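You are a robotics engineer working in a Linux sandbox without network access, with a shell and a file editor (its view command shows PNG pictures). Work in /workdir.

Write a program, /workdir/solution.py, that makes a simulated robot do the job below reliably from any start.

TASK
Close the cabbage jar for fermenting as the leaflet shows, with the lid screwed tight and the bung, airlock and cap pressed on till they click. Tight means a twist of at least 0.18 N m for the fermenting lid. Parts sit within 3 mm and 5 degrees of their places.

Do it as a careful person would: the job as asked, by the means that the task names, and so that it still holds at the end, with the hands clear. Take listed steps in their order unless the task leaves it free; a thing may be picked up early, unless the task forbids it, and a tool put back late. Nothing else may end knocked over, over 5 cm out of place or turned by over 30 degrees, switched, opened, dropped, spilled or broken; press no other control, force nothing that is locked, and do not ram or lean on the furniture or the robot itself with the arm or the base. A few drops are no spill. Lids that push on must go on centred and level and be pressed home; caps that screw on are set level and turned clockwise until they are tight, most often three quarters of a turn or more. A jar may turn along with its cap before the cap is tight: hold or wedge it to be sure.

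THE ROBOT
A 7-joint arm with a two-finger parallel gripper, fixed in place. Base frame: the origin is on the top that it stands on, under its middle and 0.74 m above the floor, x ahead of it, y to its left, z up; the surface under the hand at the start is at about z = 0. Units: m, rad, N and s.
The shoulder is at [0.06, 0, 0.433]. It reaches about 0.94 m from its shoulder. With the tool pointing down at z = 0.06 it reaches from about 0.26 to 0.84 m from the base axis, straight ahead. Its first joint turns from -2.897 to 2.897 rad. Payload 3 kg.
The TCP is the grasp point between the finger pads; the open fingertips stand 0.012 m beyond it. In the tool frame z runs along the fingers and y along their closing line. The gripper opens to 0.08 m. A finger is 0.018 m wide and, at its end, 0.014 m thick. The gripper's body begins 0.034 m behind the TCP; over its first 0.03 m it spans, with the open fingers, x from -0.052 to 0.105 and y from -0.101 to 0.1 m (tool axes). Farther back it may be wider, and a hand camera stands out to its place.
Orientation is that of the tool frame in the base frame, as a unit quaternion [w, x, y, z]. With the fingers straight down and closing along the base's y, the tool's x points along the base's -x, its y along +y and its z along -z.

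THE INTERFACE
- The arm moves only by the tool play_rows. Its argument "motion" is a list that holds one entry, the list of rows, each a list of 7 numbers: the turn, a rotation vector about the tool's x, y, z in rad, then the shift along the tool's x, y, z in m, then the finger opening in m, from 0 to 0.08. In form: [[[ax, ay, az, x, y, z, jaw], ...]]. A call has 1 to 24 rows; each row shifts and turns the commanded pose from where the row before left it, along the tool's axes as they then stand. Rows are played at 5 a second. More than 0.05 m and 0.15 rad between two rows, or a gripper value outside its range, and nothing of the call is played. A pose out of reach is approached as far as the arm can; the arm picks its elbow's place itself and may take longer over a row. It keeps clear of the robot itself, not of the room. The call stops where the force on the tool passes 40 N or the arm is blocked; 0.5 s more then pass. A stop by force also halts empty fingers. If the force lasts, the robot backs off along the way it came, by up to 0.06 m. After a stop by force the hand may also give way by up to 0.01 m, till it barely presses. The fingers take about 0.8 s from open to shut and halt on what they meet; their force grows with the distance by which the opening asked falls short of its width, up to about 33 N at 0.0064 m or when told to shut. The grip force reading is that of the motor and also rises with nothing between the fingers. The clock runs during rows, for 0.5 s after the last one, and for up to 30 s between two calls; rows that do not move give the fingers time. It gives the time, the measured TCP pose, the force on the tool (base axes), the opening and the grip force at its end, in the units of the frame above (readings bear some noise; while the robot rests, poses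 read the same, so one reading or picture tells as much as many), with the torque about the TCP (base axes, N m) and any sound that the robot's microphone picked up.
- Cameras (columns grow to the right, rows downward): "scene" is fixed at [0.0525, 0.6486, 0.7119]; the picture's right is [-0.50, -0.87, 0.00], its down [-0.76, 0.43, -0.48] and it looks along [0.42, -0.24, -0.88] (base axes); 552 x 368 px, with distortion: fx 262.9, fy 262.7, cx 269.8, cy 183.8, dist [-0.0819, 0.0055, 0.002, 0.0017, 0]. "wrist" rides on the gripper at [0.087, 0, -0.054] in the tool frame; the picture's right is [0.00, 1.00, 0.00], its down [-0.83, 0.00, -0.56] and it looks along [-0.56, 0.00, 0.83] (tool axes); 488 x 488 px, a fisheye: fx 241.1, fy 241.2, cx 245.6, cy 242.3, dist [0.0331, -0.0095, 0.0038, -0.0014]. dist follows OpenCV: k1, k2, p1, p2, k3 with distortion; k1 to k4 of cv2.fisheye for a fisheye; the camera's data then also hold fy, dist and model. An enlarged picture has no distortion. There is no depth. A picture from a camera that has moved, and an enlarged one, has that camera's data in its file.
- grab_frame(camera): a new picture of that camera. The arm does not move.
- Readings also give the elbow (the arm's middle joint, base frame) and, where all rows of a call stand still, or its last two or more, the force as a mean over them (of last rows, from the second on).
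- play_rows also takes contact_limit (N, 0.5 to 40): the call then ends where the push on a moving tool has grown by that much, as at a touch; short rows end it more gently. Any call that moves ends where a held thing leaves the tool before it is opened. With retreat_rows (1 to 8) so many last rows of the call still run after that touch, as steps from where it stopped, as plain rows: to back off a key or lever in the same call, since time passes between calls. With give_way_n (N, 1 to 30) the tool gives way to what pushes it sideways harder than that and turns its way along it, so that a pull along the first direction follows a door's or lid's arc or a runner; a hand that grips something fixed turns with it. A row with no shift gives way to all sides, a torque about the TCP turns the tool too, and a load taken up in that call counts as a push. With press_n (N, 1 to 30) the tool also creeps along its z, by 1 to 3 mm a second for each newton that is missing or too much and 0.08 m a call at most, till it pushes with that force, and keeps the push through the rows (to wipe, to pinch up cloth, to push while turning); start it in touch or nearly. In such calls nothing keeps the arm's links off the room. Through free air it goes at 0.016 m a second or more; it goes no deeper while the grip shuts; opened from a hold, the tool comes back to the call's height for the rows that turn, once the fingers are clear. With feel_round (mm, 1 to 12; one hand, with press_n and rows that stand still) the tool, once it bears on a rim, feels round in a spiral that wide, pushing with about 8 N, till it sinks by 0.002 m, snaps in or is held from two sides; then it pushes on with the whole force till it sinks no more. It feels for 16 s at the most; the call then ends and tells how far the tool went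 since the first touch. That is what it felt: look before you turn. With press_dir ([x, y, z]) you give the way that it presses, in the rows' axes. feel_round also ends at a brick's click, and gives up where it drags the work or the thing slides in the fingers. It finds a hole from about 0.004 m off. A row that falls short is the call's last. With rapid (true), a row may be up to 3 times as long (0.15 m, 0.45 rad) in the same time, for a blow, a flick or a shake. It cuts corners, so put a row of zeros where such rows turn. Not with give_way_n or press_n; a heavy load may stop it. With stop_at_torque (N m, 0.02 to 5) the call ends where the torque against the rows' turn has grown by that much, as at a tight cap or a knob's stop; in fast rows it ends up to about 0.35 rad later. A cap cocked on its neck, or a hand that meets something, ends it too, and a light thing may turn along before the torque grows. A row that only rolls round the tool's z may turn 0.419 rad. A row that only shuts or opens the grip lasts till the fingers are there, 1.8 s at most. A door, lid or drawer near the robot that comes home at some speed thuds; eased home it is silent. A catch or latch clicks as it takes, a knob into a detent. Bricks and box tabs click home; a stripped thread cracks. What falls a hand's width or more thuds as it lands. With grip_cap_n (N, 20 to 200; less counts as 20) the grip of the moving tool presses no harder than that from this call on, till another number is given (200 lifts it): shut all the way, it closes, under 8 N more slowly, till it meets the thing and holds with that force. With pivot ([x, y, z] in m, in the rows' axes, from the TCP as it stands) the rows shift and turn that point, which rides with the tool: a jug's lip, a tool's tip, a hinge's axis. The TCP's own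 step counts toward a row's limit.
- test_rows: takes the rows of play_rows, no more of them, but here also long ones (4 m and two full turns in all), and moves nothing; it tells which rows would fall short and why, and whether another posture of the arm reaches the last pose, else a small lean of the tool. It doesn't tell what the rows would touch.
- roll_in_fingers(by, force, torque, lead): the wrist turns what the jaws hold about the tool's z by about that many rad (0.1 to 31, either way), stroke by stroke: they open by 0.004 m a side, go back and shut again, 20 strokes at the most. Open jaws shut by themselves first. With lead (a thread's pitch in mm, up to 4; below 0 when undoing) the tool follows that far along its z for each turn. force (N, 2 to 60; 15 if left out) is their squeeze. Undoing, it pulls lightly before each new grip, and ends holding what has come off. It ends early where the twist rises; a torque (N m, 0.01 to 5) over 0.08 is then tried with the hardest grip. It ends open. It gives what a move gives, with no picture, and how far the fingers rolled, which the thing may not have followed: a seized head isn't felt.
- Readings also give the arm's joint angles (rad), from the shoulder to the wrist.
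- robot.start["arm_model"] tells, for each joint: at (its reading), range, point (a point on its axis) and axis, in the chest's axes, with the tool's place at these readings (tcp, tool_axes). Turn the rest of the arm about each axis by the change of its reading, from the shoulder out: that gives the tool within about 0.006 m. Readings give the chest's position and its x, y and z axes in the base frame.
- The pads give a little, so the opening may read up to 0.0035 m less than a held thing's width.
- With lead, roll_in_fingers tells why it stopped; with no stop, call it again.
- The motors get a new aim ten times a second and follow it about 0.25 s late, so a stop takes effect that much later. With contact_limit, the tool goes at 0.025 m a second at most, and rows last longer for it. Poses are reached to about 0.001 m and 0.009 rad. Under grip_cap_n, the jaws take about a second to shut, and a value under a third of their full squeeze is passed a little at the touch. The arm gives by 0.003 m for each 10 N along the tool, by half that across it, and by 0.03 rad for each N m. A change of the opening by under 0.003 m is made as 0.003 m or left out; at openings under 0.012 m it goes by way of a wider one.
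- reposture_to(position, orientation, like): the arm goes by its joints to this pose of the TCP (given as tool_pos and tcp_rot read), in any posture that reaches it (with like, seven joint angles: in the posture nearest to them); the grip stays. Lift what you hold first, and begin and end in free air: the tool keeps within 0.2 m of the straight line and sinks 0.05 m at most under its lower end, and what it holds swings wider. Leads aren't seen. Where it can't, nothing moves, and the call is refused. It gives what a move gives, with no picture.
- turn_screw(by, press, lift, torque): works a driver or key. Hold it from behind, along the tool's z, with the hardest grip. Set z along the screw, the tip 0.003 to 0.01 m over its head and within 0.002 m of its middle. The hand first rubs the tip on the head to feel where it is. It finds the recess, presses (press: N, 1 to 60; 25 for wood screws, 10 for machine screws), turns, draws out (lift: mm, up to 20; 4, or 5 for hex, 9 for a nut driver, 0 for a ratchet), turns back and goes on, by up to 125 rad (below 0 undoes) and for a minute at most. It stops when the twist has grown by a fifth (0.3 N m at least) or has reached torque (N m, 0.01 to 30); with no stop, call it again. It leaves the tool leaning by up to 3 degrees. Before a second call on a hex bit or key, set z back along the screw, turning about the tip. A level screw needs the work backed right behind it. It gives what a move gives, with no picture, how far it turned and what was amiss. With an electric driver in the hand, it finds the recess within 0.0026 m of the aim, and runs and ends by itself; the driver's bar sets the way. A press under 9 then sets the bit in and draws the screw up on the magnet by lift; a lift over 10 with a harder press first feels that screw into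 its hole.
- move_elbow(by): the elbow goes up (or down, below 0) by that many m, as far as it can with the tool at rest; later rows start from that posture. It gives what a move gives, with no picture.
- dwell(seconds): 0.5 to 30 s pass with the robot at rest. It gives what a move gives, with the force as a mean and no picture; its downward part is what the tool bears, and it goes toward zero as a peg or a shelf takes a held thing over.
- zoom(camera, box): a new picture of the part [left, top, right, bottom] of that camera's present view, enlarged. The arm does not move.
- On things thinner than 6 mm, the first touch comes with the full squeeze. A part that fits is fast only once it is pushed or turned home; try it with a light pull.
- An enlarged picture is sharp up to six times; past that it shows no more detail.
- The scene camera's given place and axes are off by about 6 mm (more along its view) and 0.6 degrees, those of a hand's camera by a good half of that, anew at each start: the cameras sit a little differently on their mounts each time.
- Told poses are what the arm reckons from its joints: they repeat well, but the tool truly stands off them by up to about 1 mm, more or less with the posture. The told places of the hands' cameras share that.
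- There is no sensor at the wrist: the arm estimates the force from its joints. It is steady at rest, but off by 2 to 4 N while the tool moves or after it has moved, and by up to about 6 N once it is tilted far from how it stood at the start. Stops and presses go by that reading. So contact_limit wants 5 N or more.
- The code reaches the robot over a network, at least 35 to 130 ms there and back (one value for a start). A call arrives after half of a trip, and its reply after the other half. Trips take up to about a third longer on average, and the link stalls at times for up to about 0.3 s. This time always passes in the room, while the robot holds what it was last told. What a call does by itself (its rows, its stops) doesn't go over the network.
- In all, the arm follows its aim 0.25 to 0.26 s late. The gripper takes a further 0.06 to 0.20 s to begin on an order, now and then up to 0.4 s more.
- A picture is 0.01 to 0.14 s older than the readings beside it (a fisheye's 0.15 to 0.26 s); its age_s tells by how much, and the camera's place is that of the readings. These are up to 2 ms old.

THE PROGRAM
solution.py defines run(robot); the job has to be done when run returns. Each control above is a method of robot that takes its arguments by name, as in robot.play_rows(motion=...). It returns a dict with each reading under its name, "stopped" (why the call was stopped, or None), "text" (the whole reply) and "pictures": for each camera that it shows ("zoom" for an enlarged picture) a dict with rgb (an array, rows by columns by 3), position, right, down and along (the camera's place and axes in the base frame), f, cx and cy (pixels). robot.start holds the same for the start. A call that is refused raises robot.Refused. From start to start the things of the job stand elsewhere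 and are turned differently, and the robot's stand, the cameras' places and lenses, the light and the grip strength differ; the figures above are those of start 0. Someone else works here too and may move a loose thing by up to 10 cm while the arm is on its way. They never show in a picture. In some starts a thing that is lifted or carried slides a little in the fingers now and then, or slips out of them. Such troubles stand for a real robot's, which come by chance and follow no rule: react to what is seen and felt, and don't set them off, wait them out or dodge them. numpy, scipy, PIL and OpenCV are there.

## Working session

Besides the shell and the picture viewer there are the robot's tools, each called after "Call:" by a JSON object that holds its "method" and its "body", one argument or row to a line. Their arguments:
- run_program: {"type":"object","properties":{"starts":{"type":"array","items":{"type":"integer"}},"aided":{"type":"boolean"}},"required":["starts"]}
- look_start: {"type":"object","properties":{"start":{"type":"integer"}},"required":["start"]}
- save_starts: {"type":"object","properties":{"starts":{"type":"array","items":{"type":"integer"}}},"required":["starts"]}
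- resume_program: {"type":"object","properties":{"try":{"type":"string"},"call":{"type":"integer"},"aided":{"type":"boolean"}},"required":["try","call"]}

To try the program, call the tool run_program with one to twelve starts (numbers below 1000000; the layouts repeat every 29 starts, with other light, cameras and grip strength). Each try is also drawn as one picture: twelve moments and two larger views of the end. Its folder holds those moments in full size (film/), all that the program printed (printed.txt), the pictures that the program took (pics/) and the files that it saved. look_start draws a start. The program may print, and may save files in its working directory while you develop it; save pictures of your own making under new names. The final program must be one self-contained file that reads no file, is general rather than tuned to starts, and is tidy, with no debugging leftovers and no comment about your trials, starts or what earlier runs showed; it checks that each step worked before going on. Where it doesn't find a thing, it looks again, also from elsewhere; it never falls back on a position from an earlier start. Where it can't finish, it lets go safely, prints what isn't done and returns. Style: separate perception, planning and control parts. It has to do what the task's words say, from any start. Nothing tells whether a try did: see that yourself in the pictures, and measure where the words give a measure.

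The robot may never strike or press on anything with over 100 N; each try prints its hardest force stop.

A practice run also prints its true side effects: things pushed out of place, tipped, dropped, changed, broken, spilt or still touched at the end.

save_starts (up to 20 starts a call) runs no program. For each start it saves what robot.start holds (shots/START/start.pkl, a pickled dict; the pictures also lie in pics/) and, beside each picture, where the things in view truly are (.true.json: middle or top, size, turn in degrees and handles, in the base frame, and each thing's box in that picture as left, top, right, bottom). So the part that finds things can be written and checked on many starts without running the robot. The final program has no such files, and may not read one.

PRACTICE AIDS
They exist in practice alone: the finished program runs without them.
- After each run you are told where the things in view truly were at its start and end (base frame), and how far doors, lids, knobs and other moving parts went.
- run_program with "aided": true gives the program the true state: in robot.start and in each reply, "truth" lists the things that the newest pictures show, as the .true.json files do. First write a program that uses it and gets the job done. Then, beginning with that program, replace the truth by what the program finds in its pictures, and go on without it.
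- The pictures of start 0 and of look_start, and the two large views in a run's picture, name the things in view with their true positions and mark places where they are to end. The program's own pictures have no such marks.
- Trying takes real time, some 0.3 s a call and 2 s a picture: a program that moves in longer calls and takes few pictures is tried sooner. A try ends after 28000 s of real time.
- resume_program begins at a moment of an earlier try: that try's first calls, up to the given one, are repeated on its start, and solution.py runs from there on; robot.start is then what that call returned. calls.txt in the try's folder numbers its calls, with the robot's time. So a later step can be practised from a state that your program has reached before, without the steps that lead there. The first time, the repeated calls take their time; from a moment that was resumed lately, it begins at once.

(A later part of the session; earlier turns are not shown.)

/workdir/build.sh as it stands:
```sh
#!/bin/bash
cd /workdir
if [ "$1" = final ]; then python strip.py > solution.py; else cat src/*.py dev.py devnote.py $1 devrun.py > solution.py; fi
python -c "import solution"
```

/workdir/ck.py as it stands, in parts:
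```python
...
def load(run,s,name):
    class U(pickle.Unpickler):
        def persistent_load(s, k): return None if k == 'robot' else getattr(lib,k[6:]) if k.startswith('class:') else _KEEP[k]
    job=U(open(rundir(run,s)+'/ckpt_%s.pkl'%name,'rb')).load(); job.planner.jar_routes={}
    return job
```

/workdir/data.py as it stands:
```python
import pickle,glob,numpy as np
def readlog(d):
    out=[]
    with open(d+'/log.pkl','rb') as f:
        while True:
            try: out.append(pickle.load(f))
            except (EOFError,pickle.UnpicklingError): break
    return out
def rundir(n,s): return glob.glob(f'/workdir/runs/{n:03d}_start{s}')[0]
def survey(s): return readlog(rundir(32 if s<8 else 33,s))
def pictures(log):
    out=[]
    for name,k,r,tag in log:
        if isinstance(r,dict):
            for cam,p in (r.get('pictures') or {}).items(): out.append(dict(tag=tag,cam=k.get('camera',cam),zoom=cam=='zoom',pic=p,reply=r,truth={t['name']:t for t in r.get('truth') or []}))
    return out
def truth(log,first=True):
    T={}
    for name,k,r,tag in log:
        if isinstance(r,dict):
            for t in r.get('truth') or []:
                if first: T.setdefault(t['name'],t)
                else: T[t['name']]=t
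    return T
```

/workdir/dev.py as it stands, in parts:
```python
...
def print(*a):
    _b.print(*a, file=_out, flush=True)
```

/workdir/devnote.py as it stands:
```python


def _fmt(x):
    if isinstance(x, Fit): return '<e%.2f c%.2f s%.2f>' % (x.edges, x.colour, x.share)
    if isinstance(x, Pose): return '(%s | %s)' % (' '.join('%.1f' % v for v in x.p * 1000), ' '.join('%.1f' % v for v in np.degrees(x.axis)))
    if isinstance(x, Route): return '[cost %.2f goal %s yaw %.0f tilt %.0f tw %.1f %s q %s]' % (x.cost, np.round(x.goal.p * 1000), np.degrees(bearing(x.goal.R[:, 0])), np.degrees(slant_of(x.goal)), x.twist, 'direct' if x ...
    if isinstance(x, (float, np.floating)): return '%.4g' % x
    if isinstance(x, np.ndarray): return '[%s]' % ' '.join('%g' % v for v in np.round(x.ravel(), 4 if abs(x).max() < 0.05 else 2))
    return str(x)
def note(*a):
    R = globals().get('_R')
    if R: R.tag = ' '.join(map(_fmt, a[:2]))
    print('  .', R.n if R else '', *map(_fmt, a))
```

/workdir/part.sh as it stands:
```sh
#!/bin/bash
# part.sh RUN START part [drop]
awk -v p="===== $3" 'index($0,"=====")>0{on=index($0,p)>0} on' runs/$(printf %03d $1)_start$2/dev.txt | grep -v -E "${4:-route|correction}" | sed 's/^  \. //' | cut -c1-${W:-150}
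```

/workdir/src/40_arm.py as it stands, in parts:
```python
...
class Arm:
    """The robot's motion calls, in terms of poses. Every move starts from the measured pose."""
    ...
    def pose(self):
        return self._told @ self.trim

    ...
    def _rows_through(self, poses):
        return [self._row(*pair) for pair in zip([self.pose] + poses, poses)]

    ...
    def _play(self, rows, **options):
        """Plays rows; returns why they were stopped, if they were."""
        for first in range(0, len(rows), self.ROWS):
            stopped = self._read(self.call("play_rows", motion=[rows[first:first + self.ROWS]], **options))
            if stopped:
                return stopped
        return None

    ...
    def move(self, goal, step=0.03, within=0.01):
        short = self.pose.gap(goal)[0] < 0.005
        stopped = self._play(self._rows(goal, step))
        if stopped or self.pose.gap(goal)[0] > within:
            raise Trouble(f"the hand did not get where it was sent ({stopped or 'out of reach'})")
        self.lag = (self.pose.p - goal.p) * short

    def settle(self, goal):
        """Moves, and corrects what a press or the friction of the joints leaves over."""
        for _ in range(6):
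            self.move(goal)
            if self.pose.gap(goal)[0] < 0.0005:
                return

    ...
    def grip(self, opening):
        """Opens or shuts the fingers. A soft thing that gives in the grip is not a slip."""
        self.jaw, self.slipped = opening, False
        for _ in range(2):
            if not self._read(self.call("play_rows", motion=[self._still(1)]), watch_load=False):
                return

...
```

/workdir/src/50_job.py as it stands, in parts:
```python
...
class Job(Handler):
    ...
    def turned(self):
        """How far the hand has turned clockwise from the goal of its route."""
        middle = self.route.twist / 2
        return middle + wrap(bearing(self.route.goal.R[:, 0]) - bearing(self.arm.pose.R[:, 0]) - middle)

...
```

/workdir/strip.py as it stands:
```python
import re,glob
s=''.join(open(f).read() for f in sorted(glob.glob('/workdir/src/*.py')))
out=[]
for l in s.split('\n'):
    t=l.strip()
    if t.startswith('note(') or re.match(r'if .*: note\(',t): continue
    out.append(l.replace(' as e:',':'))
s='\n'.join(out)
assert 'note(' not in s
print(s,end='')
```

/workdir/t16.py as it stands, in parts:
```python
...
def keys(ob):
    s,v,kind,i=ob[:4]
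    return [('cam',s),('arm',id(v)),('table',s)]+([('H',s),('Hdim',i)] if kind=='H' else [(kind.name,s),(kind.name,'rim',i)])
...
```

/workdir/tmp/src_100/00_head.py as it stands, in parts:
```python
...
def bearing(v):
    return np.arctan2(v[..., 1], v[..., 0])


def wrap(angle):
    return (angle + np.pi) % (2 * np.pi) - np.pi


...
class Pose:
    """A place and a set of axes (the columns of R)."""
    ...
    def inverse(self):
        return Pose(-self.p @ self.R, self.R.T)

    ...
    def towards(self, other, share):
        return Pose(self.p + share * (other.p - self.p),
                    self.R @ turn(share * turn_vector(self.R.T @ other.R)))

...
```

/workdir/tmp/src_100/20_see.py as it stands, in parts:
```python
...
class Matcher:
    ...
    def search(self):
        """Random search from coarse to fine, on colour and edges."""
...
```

```bash
cd /workdir; cat runs/107_start193/dev.txt | cut -c1-220; echo; cat runs/106_start193/dev.txt | cut -c1-220; cat t93.py; W=200 ./part.sh 102 193 bung zzz | head -60
```

```text
start bung(328 -32 173 y154) lid(329 -31 151 y-1) jar(329 -31 79 y-138) disc(328 -31 119 y-49) weig(329 -31 119 y110) o24.1 g37 [-0.8, 0.0, -0.7] -0.05  
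3 bung(328 -32 173 y158) lid(329 -31 151 y-1) jar(329 -31 79 y-138) disc(328 -31 119 y-49) weig(329 -31 119 y110) o24.1 g37 [-0.5, -0.2, 1.3] -0.09  
7 bung(329 -32 174 y174) lid(329 -32 151 y-2) jar(329 -32 79 y-138) disc(329 -32 119 y-49) weig(329 -32 119 y109) o23.3 g34 [1.2, -1.3, 4.5] -0.11 snap 
0 bung(329 -32 174 y169) lid(329 -32 151 y-2) jar(329 -32 79 y-138) disc(328 -31 119 y-49) weig(329 -32 119 y109) o22.9 g34 [-0.1, -1.1, 7.2] 0.04  
-7 bung(328 -31 174 y167) lid(328 -31 151 y-2) jar(329 -32 79 y-139) disc(328 -31 120 y-50) weig(328 -32 119 y109) o22.2 g39 [-0.1, -5.1, 6.8] -0.07  
-14 bung(328 -31 174 y162) lid(328 -31 151 y-3) jar(328 -32 79 y-139) disc(328 -31 120 y-50) weig(328 -32 119 y109) o22.2 g38 [0.7, -5.0, 10.2] 0.33  
-21 bung(329 -32 173 y168) lid(329 -32 151 y-3) jar(329 -32 79 y-139) disc(328 -31 119 y-50) weig(328 -32 119 y108) o22.6 g40 [-2.0, 4.5, 1.1] -0.01   limit at 48 N (th
-28 bung(328 -31 173 y148) lid(329 -32 151 y-4) jar(329 -32 79 y-140) disc(329 -31 119 y-51) weig(329 -32 119 y107) o22.2 g38 [1.2, 0.0, -4.0] -0.06 pop 
-34 bung(328 -31 173 y141) lid(329 -32 151 y-4) jar(329 -32 79 y-140) disc(329 -31 119 y-51) weig(329 -32 119 y107) o22.2 g38 [-1.6, -4.4, 9.0] 0.02  
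-41 bung(328 -31 173 y135) lid(329 -32 151 y-4) jar(329 -32 79 y-140) disc(329 -31 119 y-51) weig(329 -32 119 y107) o22.2 g38 [-2.0, -6.4, 13.8] 0.0  
-48 bung(329 -31 173 y128) lid(329 -32 151 y-4) jar(329 -32 79 y-140) disc(329 -31 119 y-51) weig(329 -32 119 y107) o22.2 g38 [-2.9, -9.1, 16.4] 0.01  
-34 bung(329 -31 173 y142) lid(329 -31 151 y-4) jar(329 -32 79 y-140) disc(329 -31 120 y-51) weig(329 -32 119 y107) o22.2 g38 [-1.4, -12.1, 23.4] -0.07  
-23 bung(329 -31 173 y152) lid(329 -31 151 y-4) jar(329 -32 79 y-140) disc(329 -31 120 y-51) weig(329 -32 119 y107) o22.2 g38 [2.4, -8.3, 24.3] -0.25  
  . 39 cpu 0.2963 MB 99

start bung(328 -32 173 y154) lid(329 -31 151 y-1) jar(329 -31 79 y-138) disc(328 -31 119 y-49) weig(329 -31 119 y110) o24.1 g37 [-0.8, 0.0, -0.7] -0.05  
3 bung(328 -32 173 y158) lid(329 -31 151 y-1) jar(329 -31 79 y-138) disc(328 -31 119 y-49) weig(329 -31 119 y110) o24.1 g37 [-0.4, 0.0, 0.9] -0.05  
7 bung(329 -31 174 y173) lid(329 -32 151 y-2) jar(329 -31 79 y-138) disc(329 -32 119 y-50) weig(329 -32 119 y109) o23.3 g34 [0.6, 2.2, 5.5] -0.04 snap 
10 bung(329 -31 173 y176) lid(329 -31 151 y-2) jar(329 -31 79 y-138) disc(329 -32 119 y-50) weig(329 -32 119 y109) o23.3 g35 [2.1, 2.9, 7.5] 0.0  
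16 bung(328 -31 173 y-178) lid(329 -32 151 y-2) jar(329 -31 79 y-138) disc(328 -32 119 y-49) weig(329 -32 119 y110) o23.3 g35 [4.1, 3.9, 8.3] -0.12  
22 bung(328 -32 174 y-172) lid(328 -32 151 y-1) jar(329 -32 79 y-138) disc(328 -32 120 y-49) weig(329 -32 119 y110) o23.3 g35 [3.8, 5.2, 8.7] -0.17  
28 bung(328 -32 173 y-167) lid(328 -32 151 y-1) jar(329 -31 79 y-138) disc(328 -32 119 y-49) weig(329 -32 119 y110) o23.3 g35 [3.7, 4.0, 11.8] -0.21  
33 bung(328 -32 173 y-161) lid(328 -32 151 y4) jar(329 -32 79 y-138) disc(328 -32 119 y-49) weig(329 -32 119 y110) o23.3 g35 [4.7, 5.5, 16.6] -0.11  
40 bung(328 -32 174 y-155) lid(328 -32 151 y11) jar(328 -32 79 y-138) disc(328 -32 120 y-49) weig(328 -33 119 y110) o23.3 g35 [4.2, 4.3, 16.7] -0.09  
49 bung(328 -32 174 y-146) lid(328 -32 151 y20) jar(328 -32 79 y-138) disc(328 -32 119 y-49) weig(329 -32 119 y110) o23.3 g35 [5.8, 6.0, 21.3] -0.16  
57 bung(328 -32 174 y-137) lid(328 -32 151 y29) jar(328 -32 79 y-138) disc(328 -32 119 y-49) weig(329 -32 119 y110) o23.3 g35 [5.6, 6.1, 23.9] -0.02  
66 bung(328 -32 174 y-129) lid(328 -32 151 y38) jar(328 -32 79 y-138) disc(328 -32 119 y-49) weig(329 -32 119 y110) o23.3 g34 [2.4, 6.9, 30.6] -0.06  
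  . 36 cpu 0.2558 MB 99
import sys,glob,re,os,numpy as np
from data import *
for d in sorted(glob.glob('runs/*_start*')):
    run=int(d.split('/')[1][:3])
    if run<int(sys.argv[1]) or not os.path.exists(d+'/log.pkl') or not os.path.exists(d+'/dev.txt'): continue
    T=open(d+'/dev.txt').read()
    a=re.search(r'(\d+) ===== bung',T); b=re.search(r'(\d+) ===== airlock',T)
    if not a: continue
    log=readlog(d); a=int(a.group(1)); b=int(b.group(1)) if b else len(log)
    prev=None
    on=re.findall(r'on jar bung <.*?> (\(.*?\))',T)
    for n in range(a,min(b,len(log))):
        name,k,r,tag=log[n]
        if not isinstance(r,dict) or 'tool_pos' not in r: continue
        if 'snap' in str(r.get('heard')) or 'click' in str(r.get('heard')):
            rows=np.array(k['motion'][0]) if 'motion' in k else np.zeros((1,7))
            kind='press%d'%k['press_n'] if 'press_n' in k else 'feel' if 'contact_limit' in k else 'turn' if abs(rows[:,2].sum())>0.03 else 'grip' if len(rows)==1 and not rows[0,:6].any() else 'move'
            print(d[5:].ljust(14),n,kind.ljust(7),'d',np.round((np.array(r['tool_pos'])-prev['tool_pos'])*1000,1),'f',r['wrist_force'],'open %.1f>%.1f g %.0f>%.0f'%(prev['opening']*1000,r['opening']*1000,prev['grasp_force'],r['grasp_force']),'z%.1f'%(prev['tool_pos'][2]*1000),on[-1][:-6] if on else '',(r['stopped'] or '')[50:70])
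        prev=r
226 ===== bung
226 route [cost 4.33 goal [ 201. -117.   28.] yaw 105 tilt 49 tw 0.0 REGRIP q [-0.9 -0.3 -0.1  2.7  0.2  1.6  0.2]] (-1, -1)
235 close look bung <e0.92 c0.98 s1.00> 0.0<e0.92 c0.98 s1.00> 3.1<e0.36 c0.74 s1.00>
235 correction 0.0008385 0 0.01369
239 gripped bung 0.0222 4.2 [0.0007 -0.0005 0.0003]
240 route [cost 0.42 goal [489. 246.  28.] yaw -150 tilt 48 tw 0.0 direct q [ 0.5  0.6 -0.   1.5 -0.   2.  -0. ]] (-2, -3)
251 route [cost 1.91 goal [489. 246.  27.] yaw -150 tilt 11 tw 0.0 direct q [ 0.5  0.1 -0.   2.2 -0.   1.1 -0. ]] (-1, -1)
259 close look bung <e0.95 c0.91 s1.00> 0.0<e0.95 c0.91 s1.00> 1.1<e0.38 c0.78 s1.00> 1.1<e0.38 c0.74 s1.00> 1.6<e0.39 c0.65 s1.00> 1.6<e0.40 c0.66 s1.00>
259 correction 0.001251 0 0.05
263 gripped bung 0.0222 3.6 [-0.0003 0.0003 0.0003]
264 route [cost 1.06 goal [328. -31. 189.] yaw 120 tilt 11 tw -1.8 direct q [ 0.2 -0.6 -0.4  2.8 -0.1  1.   1. ]] (-3, -4)
271 in hand bung <e0.73 c0.68 s0.92> shift [-0.15 0.16 0.23] turn [0.07 -0.21 0.01] 0.73/-0.2 0.73/-0.2 0.39/-0.1 0.36/2.6 0.25/0.1 0.21/6.4
275 at mouth [0.39 0.16 11.88] 0.001911
278 pressed 10 [0.6 -0.5 0.08] [-2.8, 1.5, 11.9] False
280 eased [0.5 -0.4 0.08] [-1.4, 1.0, 0.2]
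280 lowered [0.59 -0.44 0.08] [-1.4, 1.0, 0.2] False
283 in hand bung <e0.67 c0.63 s0.92> shift [0.12 0.1 0.04] turn [-0.04 0.1 -0.01] 0.67/0.1 0.67/0.1 0.37/-0.4 0.34/0.5 0.19/-0.1 0.22/5.3
283 light 0.0248 7.3 [-0.7, -0.1, -0.2] False
284 turned -0.1928 [0.16 0.23 0.61] [-2.2, 0.6, -0.2] 7 False
285 turned -0.3937 [0.07 0.1 0.61] [-1.1, 1.3, -0.1] 7.4 False
286 turned -0.5946 [-0.01 -0.43 0.61] [-0.8, 0.0, -0.7] 6.6 False
bung: the hand touched something as it turned
290 route [cost 0.86 goal [329. -32. 343.] yaw -90 tilt 0 tw 0.0 direct q [ 0.3 -0.9 -0.5  3.  -0.4  1.  -1.4]] (-1, -1)
293 route [cost 0.86 goal [329. -32. 343.] yaw 90 tilt 0 tw 0.0 direct q [ 0.3 -0.9 -0.5  3.  -0.4  1.   1.8]] (-1, -1)
296 on jar bung <e0.85 c0.99 s1.00> (-0.6 -0.4 0.8 | -0.9 -2.2 57.2)
```

```bash
cd /workdir; W=200 ./part.sh 102 194 weight zzz | head -70; W=200 ./part.sh 102 194 follower zzz | tail -22
```

```text
63 ===== weight
63 route [cost 5.26 goal [220.  57.  44.] yaw -135 tilt 57 tw 0.0 REGRIP q [ 0.6 -0.2  0.   2.6 -0.2  1.7 -0.1]] (-1, -1)
71 close look weight <e0.96 c0.88 s1.00> 0.0<e0.96 c0.88 s1.00>
71 correction 0.00106 0 0.005789
75 gripped weight 0.0262 27.1 [-0.0002 -0.0001 0.0005]
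76 route [cost 0.46 goal [ 293. -386.   44.] yaw 15 tilt 57 tw 0.0 direct q [-1.3 -0.1 -0.1  2.5  1.1  1.2  0.8]] (-2, -1)
87 route [cost 2.66 goal [ 293. -386.   44.] yaw -120 tilt -17 tw 0.0 direct q [-2.1 -0.1  0.9  2.3  0.4  1.1 -2.4]] (-1, -1)
95 close look weight <e0.08 c0.00 s1.00>
95 propped weight
95 route [cost 0.42 goal [ 277. -359.  400.] yaw 121 tilt 13 tw 0.0 direct q [-1.  -0.2 -0.   2.4 -0.   1.2  0. ]] (-1, -1)
99 located weight <e0.99 c0.92 s1.00> (265.4 -306.4 0.0 | 0.0 0.0 57.3) 1
99 route [cost 2.70 goal [ 265. -306.   44.] yaw 180 tilt -17 tw 0.0 direct q [-1.3 -0.5  0.2  2.8  0.5  0.7 -1.5]] (-1, -1)
107 close look weight <e0.93 c0.47 s1.00> 0.0<e0.94 c0.47 s1.00>
107 correction 0.001917 0 0.02774
111 gripped weight 0.0276 26.7 [-0.0003 0.0002 -0.0003]
112 route [cost 0.87 goal [294. -67. 144.] yaw -15 tilt -17 tw 0.0 direct q [-0.3 -0.5  0.   2.7 -0.   1.3 -3.2]] (-2, -4)
119 in hand weight <e0.95 c0.44 s0.90> shift [-0.21 0.26 -0.72] turn [-0.07 -0.32 0.02] 0.95/-0.3 0.95/-0.3
123 at mouth [-0.19 0.17 50.37] 0.006065
126 lowered [-0.29 -0.63 0.37] [-1.4, -1.2, -1.6] False
133 route [cost 1.29 goal [332. -77. 343.] yaw -90 tilt 0 tw 0.0 direct q [ 0.2 -0.8 -0.5  3.  -0.4  1.  -1.5]] (-1, -1)
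138 route [cost 1.29 goal [332. -77. 343.] yaw 90 tilt 0 tw 0.0 direct q [ 0.2 -0.8 -0.5  3.  -0.4  1.   1.6]] (-1, -1)
141 neck <e0.55 c0.00 s1.00> (-0.1 -0.1 -0.7 | 0.0 0.0 57.3)
141 on jar weight <e0.86 c0.73 s1.00> (-0.4 1.9 -0.9 | 0.0 0.0 57.3)
weight: the weight does not sit right on the jar
142 route [cost 1.29 goal [332. -77. 343.] yaw -90 tilt 0 tw 0.0 direct q [ 0.2 -0.8 -0.5  3.  -0.4  1.  -1.5]] (-1, -1)
145 route [cost 1.29 goal [332. -77. 343.] yaw 90 tilt 0 tw 0.0 direct q [ 0.2 -0.8 -0.5  3.  -0.4  1.   1.6]] (-1, -1)
148 neck <e0.56 c0.00 s1.00> (0.3 -0.0 -0.5 | 0.0 0.0 57.3)
148 on jar weight <e0.88 c0.72 s1.00> (0.2 1.9 -0.6 | 0.1 -0.0 57.3)
26 ===== follower disc
26 route [cost 2.29 goal [653. 151.  43.] yaw -165 tilt -17 tw 0.0 direct q [ 0.2  0.1  0.   2.2  0.   0.5 -0. ]] (-1, -1)
34 close look follower disc <e0.92 c0.71 s1.00> 0.0<e0.92 c0.71 s1.00>
34 correction 0.001993 0 0.05
38 gripped follower disc 0.0111 26.9 [0.0008 -0.0007 0.0004]
39 route [cost 0.86 goal [294. -66. 138.] yaw -15 tilt -17 tw 0.0 direct q [-0.3 -0.5  0.   2.7 -0.   1.3 -3.2]] (-2, -4)
46 in hand follower disc <e0.84 c0.66 s0.94> shift [1.09 0.15 -0.15] turn [0.03 0.18 -0.01] 0.84/0.2 0.84/0.2
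50 at mouth [0.09 0.41 55.6] 0.004124
53 lowered [0.09 0.21 0.2] [-1.7, -0.1, -0.1] False
55 route [cost 1.29 goal [332. -77. 343.] yaw -90 tilt 0 tw 0.0 direct q [ 0.2 -0.8 -0.5  3.  -0.4  1.  -1.5]] (-1, -1)
60 route [cost 1.29 goal [332. -77. 343.] yaw 90 tilt 0 tw 0.0 direct q [ 0.2 -0.8 -0.5  3.  -0.4  1.   1.6]] (-1, -1)
63 neck <e0.54 c0.00 s1.00> (0.3 -0.2 -0.5 | 0.0 0.0 57.3)
63 on jar follower disc <e0.84 c0.81 s1.00> (0.2 0.0 -0.2 | 0.1 -0.2 57.3)
```

```bash
cd /workdir; cat runs/102_start194/dev.txt | awk '$1>=148 || /^[a-z]/' | cut -c1-200 | head -130; cat runs/102_start194/printed.txt | tail -30 | cut -c1-250
```

```text
weight: the weight does not sit right on the jar
The jar is closed.
weight: the weight does not sit right on the jar
The jar is closed.
```

```bash
cd /workdir; ls runs/102_start194; grep -n "" runs/102_start194/dev.txt | sed -n '1,400p' | grep -v route | cut -c1-190 | sed -n '28,140p'
```

```text
calls.txt
ckpt_airlock.pkl
ckpt_airlock.pkl.meta
ckpt_bell.pkl
ckpt_bell.pkl.meta
ckpt_bung.pkl
ckpt_bung.pkl.meta
ckpt_cap.pkl
ckpt_cap.pkl.meta
ckpt_disc.pkl
ckpt_disc.pkl.meta
ckpt_lid.pkl
ckpt_lid.pkl.meta
ckpt_seal.pkl
ckpt_seal.pkl.meta
ckpt_weight.pkl
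ckpt_weight.pkl.meta
dev.txt
film
film.png
log.pkl
pics
printed.txt
solution.py
44:  . 99 located weight <e0.99 c0.92 s1.00> (265.4 -306.4 0.0 | 0.0 0.0 57.3) 1
46:  . 107 close look weight <e0.93 c0.47 s1.00> 0.0<e0.94 c0.47 s1.00>
47:  . 107 correction 0.001917 0 0.02774
48:  . 111 gripped weight 0.0276 26.7 [-0.0003 0.0002 -0.0003]
50:  . 119 in hand weight <e0.95 c0.44 s0.90> shift [-0.21 0.26 -0.72] turn [-0.07 -0.32 0.02] 0.95/-0.3 0.95/-0.3
51:  . 123 at mouth [-0.19 0.17 50.37] 0.006065
52:  . 126 lowered [-0.29 -0.63 0.37] [-1.4, -1.2, -1.6] False
55:  . 141 neck <e0.55 c0.00 s1.00> (-0.1 -0.1 -0.7 | 0.0 0.0 57.3)
56:  . 141 on jar weight <e0.86 c0.73 s1.00> (-0.4 1.9 -0.9 | 0.0 0.0 57.3)
57:weight: the weight does not sit right on the jar
60:  . 148 neck <e0.56 c0.00 s1.00> (0.3 -0.0 -0.5 | 0.0 0.0 57.3)
61:  . 148 on jar weight <e0.88 c0.72 s1.00> (0.2 1.9 -0.6 | 0.1 -0.0 57.3)
62:  . 148 ===== rim seal
64:  . 156 close look rim seal <e0.98 c0.79 s0.97> 0.0<e0.98 c0.79 s0.97> 3.1<e0.60 c0.80 s0.96>
65:  . 156 groove -0.001713 0.8731
66:  . 156 correction 0.000733 0 0.02885
67:  . 160 gripped rim seal 0.009 26.8 [-0.0006 0.0003 -0]
69:  . 168 in hand rim seal <e0.92 c0.98 s0.71> shift [2.16 0.7 -0.06] turn [-0.03 0.05 0.78] 0.92/0.0 0.91/0.1
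70:  . 172 at mouth [-0.16 0.66 10.59] 0.002506
71:  . 173 lowered [0.24 0.26 7.29] [-1.6, -1.3, 0.2] False
72:  . 174 lowered [0.24 0.16 7.29] [-1.8, -1.7, -0.2] False
73:  . 178 in hand rim seal <e0.90 c0.94 s0.70> shift [-0.02 -0.01 -0.06] turn [0.12 0.1 0.02] 0.90/0.1 0.90/0.1
74:  . 182 at mouth [-0.22 0.24 10.9] 0.003189
75:  . 183 lowered [-0.12 0.04 0.5] [-1.3, -1.6, -0.1] False
78:  . 192 on jar rim seal <e0.73 c0.98 s1.00> (-0.4 0.2 -0.2 | 0.1 -0.1 57.3)
79:  . 192 ===== lid
81:  . 200 close look lid <e0.92 c0.91 s1.00> 0.0<e0.92 c0.91 s1.00>
82:  . 200 correction 0.001853 0 0.05
83:  . 204 gripped lid 0.044 26.6 [0.0002 -0.0003 -0.0007]
85:  . 212 in hand lid <e0.84 c0.70 s0.90> shift [0.09 0.29 -0.9] turn [-0.15 -0.11 -0.05] 0.84/-0.1 0.84/-0.1
86:  . 216 at mouth [0.41 -0.39 22.86] 0.003262
87:  . 217 lowered [-0.49 0.01 8.26] [-5.2, 1.9, 2.2] False
88:  . 218 twist 1.566  6.863 [0.2, -0.22, 0.13] [-3.8, 2.2, 1.6] 0.044
89:  . 222 in hand lid <e0.84 c0.71 s0.88> shift [-0.48 0.49 2.51] turn [0 0.16 0] 0.84/0.2 0.82/0.2
90:  . 228 settled [-0.69 0.03 -0.89]
91:  . 229 gripped again [-0.15 -0.2 -0.61] 0.044 26.9 [-2.0, -1.0, -0.7]
92:  . 230 twist 1.566  5.814 [0.17, -0.22, 0.0] [-1.7, -1.2, 6.0] 0.044
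93:  . 234 in hand lid <e0.79 c0.74 s0.89> shift [-0.24 -1.77 2.16] turn [-0.03 -0.08 -0.01] 0.79/-0.1 0.79/-0.1
94:  . 236 settled [-0.27 0.07 0.1]
95:  . 237 gripped again [0.35 -0.11 0.4] 0.044 27.3 [-2.6, -0.8, -1.2]
96:  . 238 twist 1.573  3.827 [0.33, -0.22, 0.19] [-1.4, 0.5, 1.3] 0.044
97:  . 242 in hand lid <e0.82 c0.72 s0.88> shift [-1.01 0.27 2.08] turn [-0.06 -0.11 -0.02] 0.82/-0.1 0.82/-0.1
98:  . 243 settled [0.17 -0.23 -0.14]
99:  . 244 gripped again [0.25 -0.18 -0.12] 0.044 26.8 [0.0, 0.1, 0.8]
100:  . 245 twist 1.563  2.937 [0.34, -0.4, 0.05] [-3.4, -5.1, 2.1] 0.044
101:  . 249 in hand lid <e0.83 c0.72 s0.89> shift [-0.65 -1.11 2.46] turn [0.0091 0.0437 0.0027] 0.83/0.0 0.83/0.0
102:  . 250 settled [0.19 0.01 0.33]
103:  . 251 gripped again [-0.01 -0.23 0.27] 0.044 26.9 [-1.9, -0.4, 0.1]
104:  . 252 twist 1.577  1.393 [0.29, -0.62, -0.06] [-5.0, 0.5, 8.0] 0.044
105:  . 256 in hand lid <e0.83 c0.72 s0.89> shift [-0.64 -0.86 1.48] turn [0.0363 -0.0096 0.0113] 0.83/-0.0 0.83/-0.0
106:  . 262 settled [-0.71 0.35 0.19]
107:  . 263 gripped again [-0 -0.04 -0.95] 0.0437 26.9 [-4.0, 0.2, 2.7]
108:  . 264 twist 1.568  1.158 [0.28, -0.51, 0.11] [-2.9, 0.5, 0.8] 0.0437
109:  . 268 in hand lid <e0.81 c0.70 s0.89> shift [-1.26 -0.87 2.68] turn [0 0.24 0] 0.81/0.2 0.81/0.2
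110:  . 272 settled [-0.08 -0.41 -0.06]
111:  . 273 gripped again [-0.05 -0.27 -0.04] 0.044 26.5 [-1.8, -0.9, -0.7]
112:  . 274 twist 0.2568 stopped in row 4: the torque grew by the -0.03991 [-0.07, -0.3, -0.21] [-1.0, -1.2, -0.8] 0.0442
113:  . 275 twist 0.008484 stopped in row 3: the torque grew by the -0.04115 [-0.26, -0.35, -0.03] [-1.8, -0.3, -0.6] 0.0442
116:  . 284 on jar lid <e0.84 c0.81 s1.00> (-0.4 -0.1 -0.5 | 0.1 0.0 57.3)
117:  . 284 ===== bung
119:  . 293 close look bung <e0.98 c1.00 s1.00> 0.0<e0.98 c1.00 s1.00>
120:  . 293 correction 0.0007191 0 0.00326
121:  . 297 gripped bung 0.0224 3.2 [-0.0001 -0.0001 0.0005]
124:  . 317 close look bung <e0.96 c0.99 s1.00> 0.0<e0.96 c0.99 s1.00> 1.1<e0.37 c0.88 s1.00> 1.1<e0.36 c0.89 s1.00> 1.6<e0.36 c0.71 s1.00>
125:  . 317 correction 0.0008667 0 0.05
126:  . 322 gripped bung 0.0225 3.4 [-0.0011 0.0002 0.0001]
128:  . 330 in hand bung <e0.67 c0.56 s0.87> shift [-0.2 0.23 -0.58] turn [-0.1 0.16 -0.03] 0.67/0.2 0.67/0.2 0.46/1.0 0.46/4.5 0.20/-0.1 0.21/9.9
129:  . 334 at mouth [0.23 0.36 12.45] 0.005405
130:  . 337 pressed 10 [-0.03 0.23 0.75] [-4.0, -2.6, 8.4] False
131:  . 339 eased [-0.93 0.03 1.95] [-0.4, 0.3, -0.8]
132:  . 339 lowered [-0.97 0.16 1.95] [-0.4, 0.3, -0.8] False
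133:  . 342 in hand bung <e0.77 c0.73 s0.84> shift [0.45 0.17 -0.16] turn [-0.29 0.67 -0.09] 0.77/0.7 0.78/0.9 0.46/-1.1 0.44/4.1 0.32/0.8 0.24/8.7
134:  . 342 light 0.0237 26.3 [0.0, 0.3, -0.8] False
135:  . 343 turned -0.1753 [0.24 0.49 1.59] [-1.5, -1.3, -0.2] 25.6 False
136:  . 344 turned -0.3564 [-0.26 0.01 1.5] [-2.8, -1.2, -0.5] 6.9 True
139:  . 353 on jar bung <e0.93 c0.98 s1.00> (0.1 -0.1 0.4 | 0.8 0.1 57.3)
140:  . 353 ===== airlock
142:  . 362 close look airlock <e0.88 c0.40 s1.00> 1.6<e0.89 c0.40 s1.00> 1.6<e0.88 c0.40 s1.00>
143:  . 362 correction 0.0005551 0.002101 0.01451
144:  . 366 gripped airlock 0.0325 20.8 [-0.0005 0.0003 0.0004]
147:  . 386 close look airlock <e0.97 c0.37 s1.00> 1.6<e0.96 c0.37 s1.00> 1.6<e0.97 c0.37 s1.00>
148:  . 386 correction 0.0032 0.537 0.05
150:  . 395 close look airlock <e0.95 c0.42 s1.00> 1.6<e0.95 c0.42 s1.00> 1.6<e0.95 c0.42 s1.00>
151:  . 395 correction 0.0001965 0.001806 0.05
152:  . 399 gripped airlock 0.033 23.6 [0.0008 -0.0007 0.0004]
154:  . 407 in hand airlock <e0.95 c0.53 s0.83> shift [0.53 0.26 0.51] turn [-0.07 0.11 0.06] 0.95/0.1 0.95/0.1
155:  . 411 at mouth [-0.04 -0.03 19.63] 0.002746
156:  . 412 lowered [-0.04 -0.33 1.83] [-3.1, -2.1, 0.4] False
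158:  . 423 gripped airlock 0.034 27.5 [-0 0.0003 0.0004]
159:  . 424 pressed 10 [0.38 0.14 -0] [-4.1, 1.6, 7.3] False
160:  . 425 pressed 15 [0.48 -0.26 -0.7] [-5.4, 2.0, 14.5] False
161:  . 426 pressed 20 [0.18 0.34 -1.71] [-6.6, -2.1, 17.6] True
162:  . 428 eased [0.07 0.14 -1.71] [-3.9, 0.4, 0.5]
165:  . 437 on jar airlock <e0.88 c0.47 s1.00> (-0.5 -0.2 0.0 | 0.4 0.2 57.3)
166:  . 437 ===== bell
168:  . 446 close look bell <e0.92 c0.99 s1.00> 0.0<e0.92 c0.99 s1.00> 1.6<e0.43 c0.59 s1.00> 3.1<e0.71 c0.98 s1.00>
169:  . 446 correction 0.0008252 0 0.03707
170:  . 450 gripped bell 0.022 26.2 [0.0004 -0.0001 -0.0005]
172:  . 459 in hand bell <e0.97 c0.73 s0.80> shift [-0.3 0.4 -1.09] turn [-0.23 -0.21 0.07] 0.97/-0.2 0.96/-0.2
173:  . 463 at mouth [0.23 -0.17 22.6] 0.006856
174:  . 464 lowered [0.13 0.33 1.2] [-1.8, -0.9, 0.9] False
177:  . 474 on jar bell <e0.72 c0.30 s1.00> (-0.3 0.6 0.1 | 0.3 0.7 57.3)
178:  . 474 on jar, wider bell <e0.72 c0.30 s1.00> (-0.3 0.6 0.1 | 0.3 0.7 57.3)
179:  . 474 ===== cap
181:  . 484 close look cap <e0.95 c0.74 s1.00> 0.0<e0.96 c0.74 s1.00> 3.1<e0.63 c0.79 s1.00>
182:  . 484 correction 0.001179 0 0.0214
183:  . 488 gripped cap 0.0388 26.2 [-0.0001 0.0002 0.0004]
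185:  . 499 in hand cap <e0.80 c0.50 s0.83> shift [0.62 0.24 -0.69] turn [0.03 -0.26 -0.01] 0.80/-0.3 0.80/-0.3
186:  . 503 at mouth [0.2 0.05 13.62] 0.00383
187:  . 504 lowered [0.41 0.14 2.02] [-3.5, -0.4, 2.2] False
188:  . 505 pressed 10 [0.55 -0.34 1.72] [-4.1, 0.0, 10.4] False
189:  . 506 pressed 15 [1.35 0.06 1.62] [-5.5, 0.2, 17.0] False
190:  . 507 pressed 20 [0.95 0.16 0.62] [-5.4, -1.3, 19.2] True
```

```bash
cd /workdir; cat data.py | head -40; cat dev.py | head -70; cat devrun.py; cat res.py; cat x6.py
```

```text
import pickle,glob,numpy as np
def readlog(d):
    out=[]
    with open(d+'/log.pkl','rb') as f:
        while True:
            try: out.append(pickle.load(f))
            except (EOFError,pickle.UnpicklingError): break
    return out
def rundir(n,s): return glob.glob(f'/workdir/runs/{n:03d}_start{s}')[0]
def survey(s): return readlog(rundir(32 if s<8 else 33,s))
def pictures(log):
    out=[]
    for name,k,r,tag in log:
        if isinstance(r,dict):
            for cam,p in (r.get('pictures') or {}).items(): out.append(dict(tag=tag,cam=k.get('camera',cam),zoom=cam=='zoom',pic=p,reply=r,truth={t['name']:t for t in r.get('truth') or []}))
    return out
def truth(log,first=True):
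    T={}
    for name,k,r,tag in log:
        if isinstance(r,dict):
            for t in r.get('truth') or []:
                if first: T.setdefault(t['name'],t)
                else: T[t['name']]=t
    return T


# ---- development logging (not part of the final program)
import pickle as _pickle, time as _time
class Logged:
    def __init__(s, robot):
        s._r = robot; s.start = robot.start; s.Refused = robot.Refused; s.log = [('start', {}, robot.start, '')]; s.T = {}; s.tag = ''; s.n = 0
        s._upd(robot.start); s._f = open('log.pkl', 'wb'); _pickle.dump(s.log[0], s._f)
    def _upd(s, r):
        for t in r.get('truth') or []: s.T[t['name']] = t
    def __getattr__(s, name):
        fn = getattr(s._r, name)
        def call(**k):
            s.n += 1
            try: r = fn(**k)
            except s.Refused as e:
                _pickle.dump((name, k, 'REFUSED ' + str(e), s.tag), s._f); s._f.flush(); raise
            s._upd(r); _pickle.dump((name, k, r, s.tag), s._f); s._f.flush()
            return r
        return call
_out = open('dev.txt', 'w')
import builtins as _b
def print(*a):
    _b.print(*a, file=_out, flush=True)

import io as _io
_KEEP = {k: v for k, v in list(globals().items()) if isinstance(v, (Part, Shape))}
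_KEEP.update({'STAND%d' % i: s for i, s in enumerate(STAND)})
def _dump(job, path):
    ids = {id(v): k for k, v in _KEEP.items()}; ids[id(job.arm.robot)] = 'robot'
    class P(_pickle.Pickler):
        def persistent_id(s, o):
            if isinstance(o, type) and o.__module__ == __name__: return 'class:' + o.__name__
            return ids.get(id(o))
    for v in job.eyes.first.values(): v.cache = {}
    with open(path, 'wb') as f: P(f).dump(job)
    r = job.arm.reading; _pickle.dump((r['time'], r['tool_pos'], r['joint angles']), open(path + '.meta', 'wb'))
def _load(path, robot):
    class U(_pickle.Unpickler):
        def persistent_load(s, k): return robot if k == 'robot' else globals()[k[6:]] if k.startswith('class:') else _KEEP[k]
    job = U(open(path, 'rb')).load(); job.arm.at_rest = False
    return job
if 'Job' in globals():
    _complete = Job.complete
    def _c(job, part):
        _dump(job, 'ckpt_%s.pkl' % part.name.split()[-1]); return _complete(job, part)
    Job.complete = _c
_run = run
def run(robot):
    import traceback, time
    robot = Logged(robot)
    globals()['_R'] = robot
    t0 = time.process_time()
    try: _run(robot)
    except Exception:
        print(traceback.format_exc()); _b.print('CRASH', traceback.format_exc()[-600:])
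    import resource; note('cpu', time.process_time() - t0, 'MB', resource.getrusage(resource.RUSAGE_SELF).ru_maxrss // 1024)
    _b.print(*[l.strip()[:110] for l in open('dev.txt') if not l.startswith('  .')][-6:], sep='\n')

def _resume(robot):
    import glob
    t, p = robot.start['time'], robot.start['tool_pos']
    best_ = None
    for path in sorted(glob.glob('/workdir/runs/*/ckpt_*.pkl'), reverse=True):
        try: meta = _pickle.load(open(path + '.meta', 'rb'))
        except Exception: continue
        d = abs(meta[0] - t) / 1000 + norm(np.array(meta[1]) - p) + 0.01 * norm(np.array(meta[2]) - robot.start['joint angles'])
        if best_ is None or d < best_[0]: best_ = d, path
    note('resume from', best_, t)
    job = _load(best_[1], robot)
    job.arm.reading = robot.start
    job.arm.slipped = False; job.planner.mishaps = []; job.planner.jar_routes = {}
    w = job.world
    if not hasattr(w, 'wall'):
        place, across = w.leaflet.p, w.leaflet.R[:, 1]
        w.wall = w.table.edge(place, across * np.sign(across @ (place - w.holder.p)))
    name = best_[1].split('ckpt_')[1][:-4]
    return job, [part for part in PARTS[[p.name.split()[-1] for p in PARTS].index(name):]]

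def run(robot):
    job, todo = _resume(robot)
    job.planner.jar_routes = {}
    try:
        while todo:
            note("=====", todo[0].name)
            job.complete(todo[0])
            todo.pop(0)
        print("The jar is closed.")
    except Trouble as trouble:
        print(f"Stopped: {trouble}. Not done: {', '.join(part.name for part in todo)}.")
```

```bash
cd /workdir; python - <<'E'
import json,glob
for f in sorted(glob.glob('shots/*/pics/*scene*.true.json'))[:14]:
    T=json.load(open(f))
    T=T if isinstance(T,list) else T.get('things',T)
    d={t['name']:t for t in T}
    print(f.split('/')[1],[ (k.split()[-1],d[k].get('yaw')) for k in d if any(w in k for w in ('lid','bung','jar','airlock'))])
print(d['rubber bung'] if 'rubber bung' in d else d.keys())
E
```

```text
0 [('bell', 39.0), ('lid', 175.0), ('bung', 63.0), ('airlock', 112.0), ('cap', -145.0), ('jar', -90.0)]
1 [('bell', -177.0), ('lid', -9.0), ('bung', -111.0), ('airlock', -107.0), ('cap', 13.0), ('jar', -135.0)]
10 [('bell', -9.0), ('lid', -147.0), ('bung', 152.0), ('airlock', -41.0), ('cap', -118.0)]
11 [('bell', 82.0), ('lid', -142.0), ('bung', -48.0), ('airlock', 26.0), ('cap', 75.0), ('jar', -180.0)]
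12 [('bell', 81.0), ('lid', -117.0), ('bung', 123.0), ('airlock', 146.0), ('cap', 8.0), ('jar', -135.0)]
13 [('bell', 126.0), ('lid', 87.0), ('bung', -21.0), ('airlock', -150.0), ('cap', 46.0)]
14 [('bell', 68.0), ('lid', 36.0), ('bung', 90.0), ('airlock', 57.0), ('cap', -101.0), ('jar', -135.0)]
2 [('bell', 141.0), ('lid', 58.0), ('bung', -161.0), ('airlock', 62.0), ('cap', -160.0), ('jar', -135.0)]
3 [('bell', 24.0), ('lid', -121.0), ('bung', 56.0), ('airlock', -139.0), ('cap', -15.0), ('jar', -135.0)]
4 [('bell', 1.0), ('lid', 24.0), ('bung', -61.0), ('airlock', -173.0), ('cap', -80.0), ('jar', -90.0)]
5 [('bell', -131.0), ('lid', 150.0), ('bung', -125.0), ('airlock', -21.0), ('cap', -117.0), ('jar', 135.0)]
6 [('bell', 14.0), ('lid', 141.0), ('bung', -130.0), ('airlock', 141.0), ('cap', -56.0), ('jar', -135.0)]
7 [('bell', -68.0), ('lid', -73.0), ('bung', -68.0), ('airlock', -151.0), ('cap', 142.0), ('jar', -135.0)]
8 [('bell', -24.0), ('lid', -26.0), ('bung', -96.0), ('airlock', -47.0), ('cap', -115.0), ('jar', -135.0)]
{'name': 'rubber bung', 'centre': [0.417, 0.066, 0.011], 'size': [0.025, 0.025, 0.021], 'yaw': -96.0, 'tilt': 0, 'foot_top_z': [0.0, 0.021], 'box': [266, 162, 274, 170]}
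```

```bash
cd /workdir; cat > x31.py <<'E'

MODE = 'hard'; TRIALS = 14
def truth(robot):
    r = robot.grab_frame(camera="wrist")
    T = {t['name'].split()[-1]: t for t in r.get('truth') or []}
    if not all(k in T for k in ('bung', 'lid', 'jar', 'disc', 'weight')):
        T.update({t['name'].split()[-1]: t for t in robot.grab_frame(camera="scene").get('truth') or []})
    return T
def rel(T): return (T['bung']['yaw'] - T['lid']['yaw'] + 45) % 90 - 45
def off(T, k): return np.round((np.array(T[k]['centre']) - T['jar']['centre'])[:2] * 1000).astype(int)

def run(robot):
    rng = np.random.default_rng(int(_time.time()))
    arm = Arm(robot); T = truth(robot)
    p0 = arm.pose; foot = np.array(T['bung']['centre']); 
    axis = p0.p + p0.axis * 0.0; 
    hold = p0.inverse() @ Pose((p0.p + p0.axis * (p0.p[2] - 0.1785) / -p0.axis[2]))
    worst = [0]
    def turn_by(a, nrows=2):
        here = arm.pose; c = (here @ hold).p
        goal = here.turned(Z * a, c) + np.clip(np.array(arm.reading['wrist_force']) * (0.00007, 0.00007, 0.00015), -0.001, 0.001)
        try: s = arm._play(arm._rows_through([here.towards(goal, (i + 1) / nrows) for i in range(nrows)]))
        except Trouble: s = 'slip'
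        m = re.search(r'at (\d+) N', s or '')
        if m: worst[0] = max(worst[0], int(m.group(1)))
        return s
    yaw0 = bearing(p0.R[:, 0])
    for trial in range(TRIALS):
        if MODE == 'hard': arm.grip(0.0)
        else: arm.grip(0.0232)
        T = truth(robot); worst[0] = 0; arm.clicked = False; n = 0
        while not arm.clicked and n < 16:
            before = (arm.opening, arm.reading['grasp_force'], arm.reading['wrist_force']); turn_by(0.1 if MODE == 'hard' else 0.2); n += 1
        U = truth(robot)
        print(trial, MODE, 'rel', rel(T), '>', rel(U), 'n', n, 'o%.1f g%.0f' % (before[0] * 1000, before[1]), before[2], '> o%.1f' % (arm.opening * 1000), arm.reading['wrist_force'], 'disc', off(T, 'disc'), off(U, 'disc') - off(T, 'disc'), 'wt', off(U, 'weight') - off(T, 'weight'), 'lid', U['lid']['yaw'] - U['jar']['yaw'], 'STOP' * (worst[0] > 0), worst[0])
        arm.grip(0.0); n = 0
        while arm.clicked and n < 14: turn_by(-0.1); n += 1
        for _ in range(rng.integers(1, 4)): turn_by(-0.1)
        U = truth(robot)
        if arm.clicked or U['bung']['centre'][2] > 0.1755: print('   odd', arm.clicked, U['bung']['centre'], rel(U))
        # new grip at a random yaw
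        arm.grip(0.034)
        c = np.array([*(arm.pose @ hold).p[:2], 0.1785]); want = yaw0 - 0.4 + rng.uniform(-0.4, 0.4)
        goal = arm.pose.turned(Z * wrap(want - bearing(arm.pose.R[:, 0])), c); goal = goal + ((p0 @ hold).p - (goal @ hold).p)
        arm.move(goal); arm.settle(goal)
        worst[0] = 0; arm.grip(0.0)
        if arm.clicked:
            V = truth(robot); print('   snapped in closing', rel(U), rel(V), off(V, 'disc') - off(U, 'disc'), (arm.reading['stopped'] or '')[:70]); n = 0
            while arm.clicked and n < 14: turn_by(-0.1); n += 1
            for _ in range(2): turn_by(-0.1)
E
./build.sh x31.py
```

```text
(no output)
```

Call:
{"method": "resume_program", "body": {
  "try": "102_start193",
  "call": 286,
  "aided": true
}}

```text
start 193: the program ran to its end; ended at 747 s after 290 calls; force stops 2, the hardest at 43 N; side effects: kr bung is still touched; picture: runs/108_start193/film.png
truly, at the start (base frame, m): follower disc middle [0.252, 0.162, 0.025], turned -16.0 degrees; stoneware weight middle [0.306, 0.336, 0.02], turned 130.0 degrees; rim seal middle [0.358, 0.111, 0.006], turned -36.0 degrees; airlock bell middle [0.43, -0.055, 0.016], turned -44.0 degrees; fermenting lid middle [0.56, 0.218, 0.021], turned -171.0 degrees; rubber bung middle [0.202, -0.117, 0.011], turned 105.0 degrees; airlock middle [-0.001, -0.393, 0.017], turned 117.0 degrees; airlock cap middle [0.298, -0.163, 0.008], turned -101.0 degrees; leaflet middle [0.589, -0.217, 0.133], turned -141.0 degrees; cabbage jar middle [0.329, -0.032, 0.079], turned -135.0 degrees
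truly, at the end (base frame, m): follower disc middle [0.322, -0.03, 0.119], turned -63.0 degrees; stoneware weight middle [0.322, -0.03, 0.119], turned 98.0 degrees; airlock bell middle [0.43, -0.055, 0.016], turned -44.0 degrees; fermenting lid middle [0.329, -0.032, 0.151], turned -5.0 degrees; rubber bung middle [0.328, -0.032, 0.173], turned 136.0 degrees; airlock middle [-0.001, -0.393, 0.017], turned 117.0 degrees; airlock cap middle [0.298, -0.163, 0.008], turned -101.0 degrees; cabbage jar middle [0.329, -0.032, 0.079], turned -140.0 degrees; leaflet middle [0.589, -0.217, 0.133], turned -141.0 degrees; drying block middle [0.085, -0.255, 0.011], turned -135.0 degrees
8 hard rel -39.0 > -2.0 n 4 o23.7 g40 [-1.3, 0.5, -0.7] > o22.6 [-0.9, 1.7, 3.5] disc [-5  0] [0 0] wt [0 1] l
9 hard rel -38.0 > -21.0 n 6 o22.9 g40 [-1.6, 0.5, 0.8] > o22.6 [-0.5, -7.8, 4.5] disc [-7  2] [1 4] wt [2 4] 
10 hard rel -45.0 > -10.0 n 6 o22.6 g40 [0.2, 0.6, -1.3] > o22.9 [1.4, -2.0, 2.3] disc [-6  1] [1 1] wt [0 2] 
11 hard rel 44.0 > -6.0 n 5 o23.7 g40 [0.4, -1.3, 0.4] > o23.3 [-2.4, -1.5, 5.8] disc [-5  2] [0 2] wt [0 1] l
12 hard rel -37.0 > -1.0 n 4 o23.7 g40 [-0.8, 0.6, 0.1] > o22.6 [-1.7, 0.0, 0.8] disc [-6  4] [0 0] wt [-1  0]
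13 hard rel -28.0 > -10.0 n 2 o22.2 g40 [-1.2, 0.3, -1.0] > o22.9 [-0.5, 5.9, 3.9] disc [-6  3] [-1 -1] wt [-1
```

```bash
cd /workdir; cat runs/108_start193/dev.txt | cut -c1-200
```

```text
0 hard rel -25.0 > -8.0 n 1 o24.1 g37 [-0.8, 0.0, -0.5] > o23.7 [0.8, -1.2, 4.7] disc [-1  0] [1 1] wt [0 0] lid 136.0  0
1 hard rel -43.0 > -21.0 n 4 o22.6 g40 [1.5, 4.2, -0.7] > o22.6 [-1.1, -0.8, 0.3] disc [-1  0] [-3 -2] wt [-3 -2] lid 136.0  0
2 hard rel -43.0 > -7.0 n 5 o22.6 g40 [-2.2, -2.4, 0.2] > o22.9 [0.1, 1.0, -1.9] disc [-4 -2] [0 0] wt [0 1] lid 136.0  0
3 hard rel -31.0 > -5.0 n 3 o23.7 g40 [-1.4, -0.1, 0.4] > o22.9 [-4.4, -1.2, 5.0] disc [-5 -2] [1 0] wt [ 0 -1] lid 136.0  0
4 hard rel -41.0 > -9.0 n 6 o22.6 g40 [-0.5, 0.0, -1.1] > o22.6 [-3.8, -2.8, 5.5] disc [-5 -2] [-1  3] wt [-2  3] lid 136.0  0
5 hard rel -45.0 > -6.0 n 5 o24.1 g40 [-3.2, 1.4, -0.8] > o23.3 [-1.7, -1.6, -0.4] disc [-7  0] [1 1] wt [0 0] lid 136.0  0
6 hard rel -34.0 > -2.0 n 3 o23.7 g40 [-1.3, 0.3, -0.1] > o22.6 [-1.4, 0.8, -1.4] disc [-7  0] [0 0] wt [ 0 -1] lid 136.0  0
7 hard rel -34.0 > -12.0 n 3 o22.6 g40 [-1.8, 1.6, 0.0] > o22.6 [-3.9, 0.8, 5.1] disc [-7  0] [3 0] wt [3 0] lid 136.0  0
8 hard rel -39.0 > -2.0 n 4 o23.7 g40 [-1.3, 0.5, -0.7] > o22.6 [-0.9, 1.7, 3.5] disc [-5  0] [0 0] wt [0 1] lid 136.0  0
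9 hard rel -38.0 > -21.0 n 6 o22.9 g40 [-1.6, 0.5, 0.8] > o22.6 [-0.5, -7.8, 4.5] disc [-7  2] [1 4] wt [2 4] lid 136.0  0
10 hard rel -45.0 > -10.0 n 6 o22.6 g40 [0.2, 0.6, -1.3] > o22.9 [1.4, -2.0, 2.3] disc [-6  1] [1 1] wt [0 2] lid 136.0  0
11 hard rel 44.0 > -6.0 n 5 o23.7 g40 [0.4, -1.3, 0.4] > o23.3 [-2.4, -1.5, 5.8] disc [-5  2] [0 2] wt [0 1] lid 136.0  0
12 hard rel -37.0 > -1.0 n 4 o23.7 g40 [-0.8, 0.6, 0.1] > o22.6 [-1.7, 0.0, 0.8] disc [-6  4] [0 0] wt [-1  0] lid 136.0  0
13 hard rel -28.0 > -10.0 n 2 o22.2 g40 [-1.2, 0.3, -1.0] > o22.9 [-0.5, 5.9, 3.9] disc [-6  3] [-1 -1] wt [-1 -2] lid 136.0  0
  . 290 cpu 1.106 MB 99
```

```bash
cd /workdir; sed -i "s/^MODE = 'hard'/MODE = 'light'/" x31.py; ./build.sh x31.py
```

```text
(no output)
```

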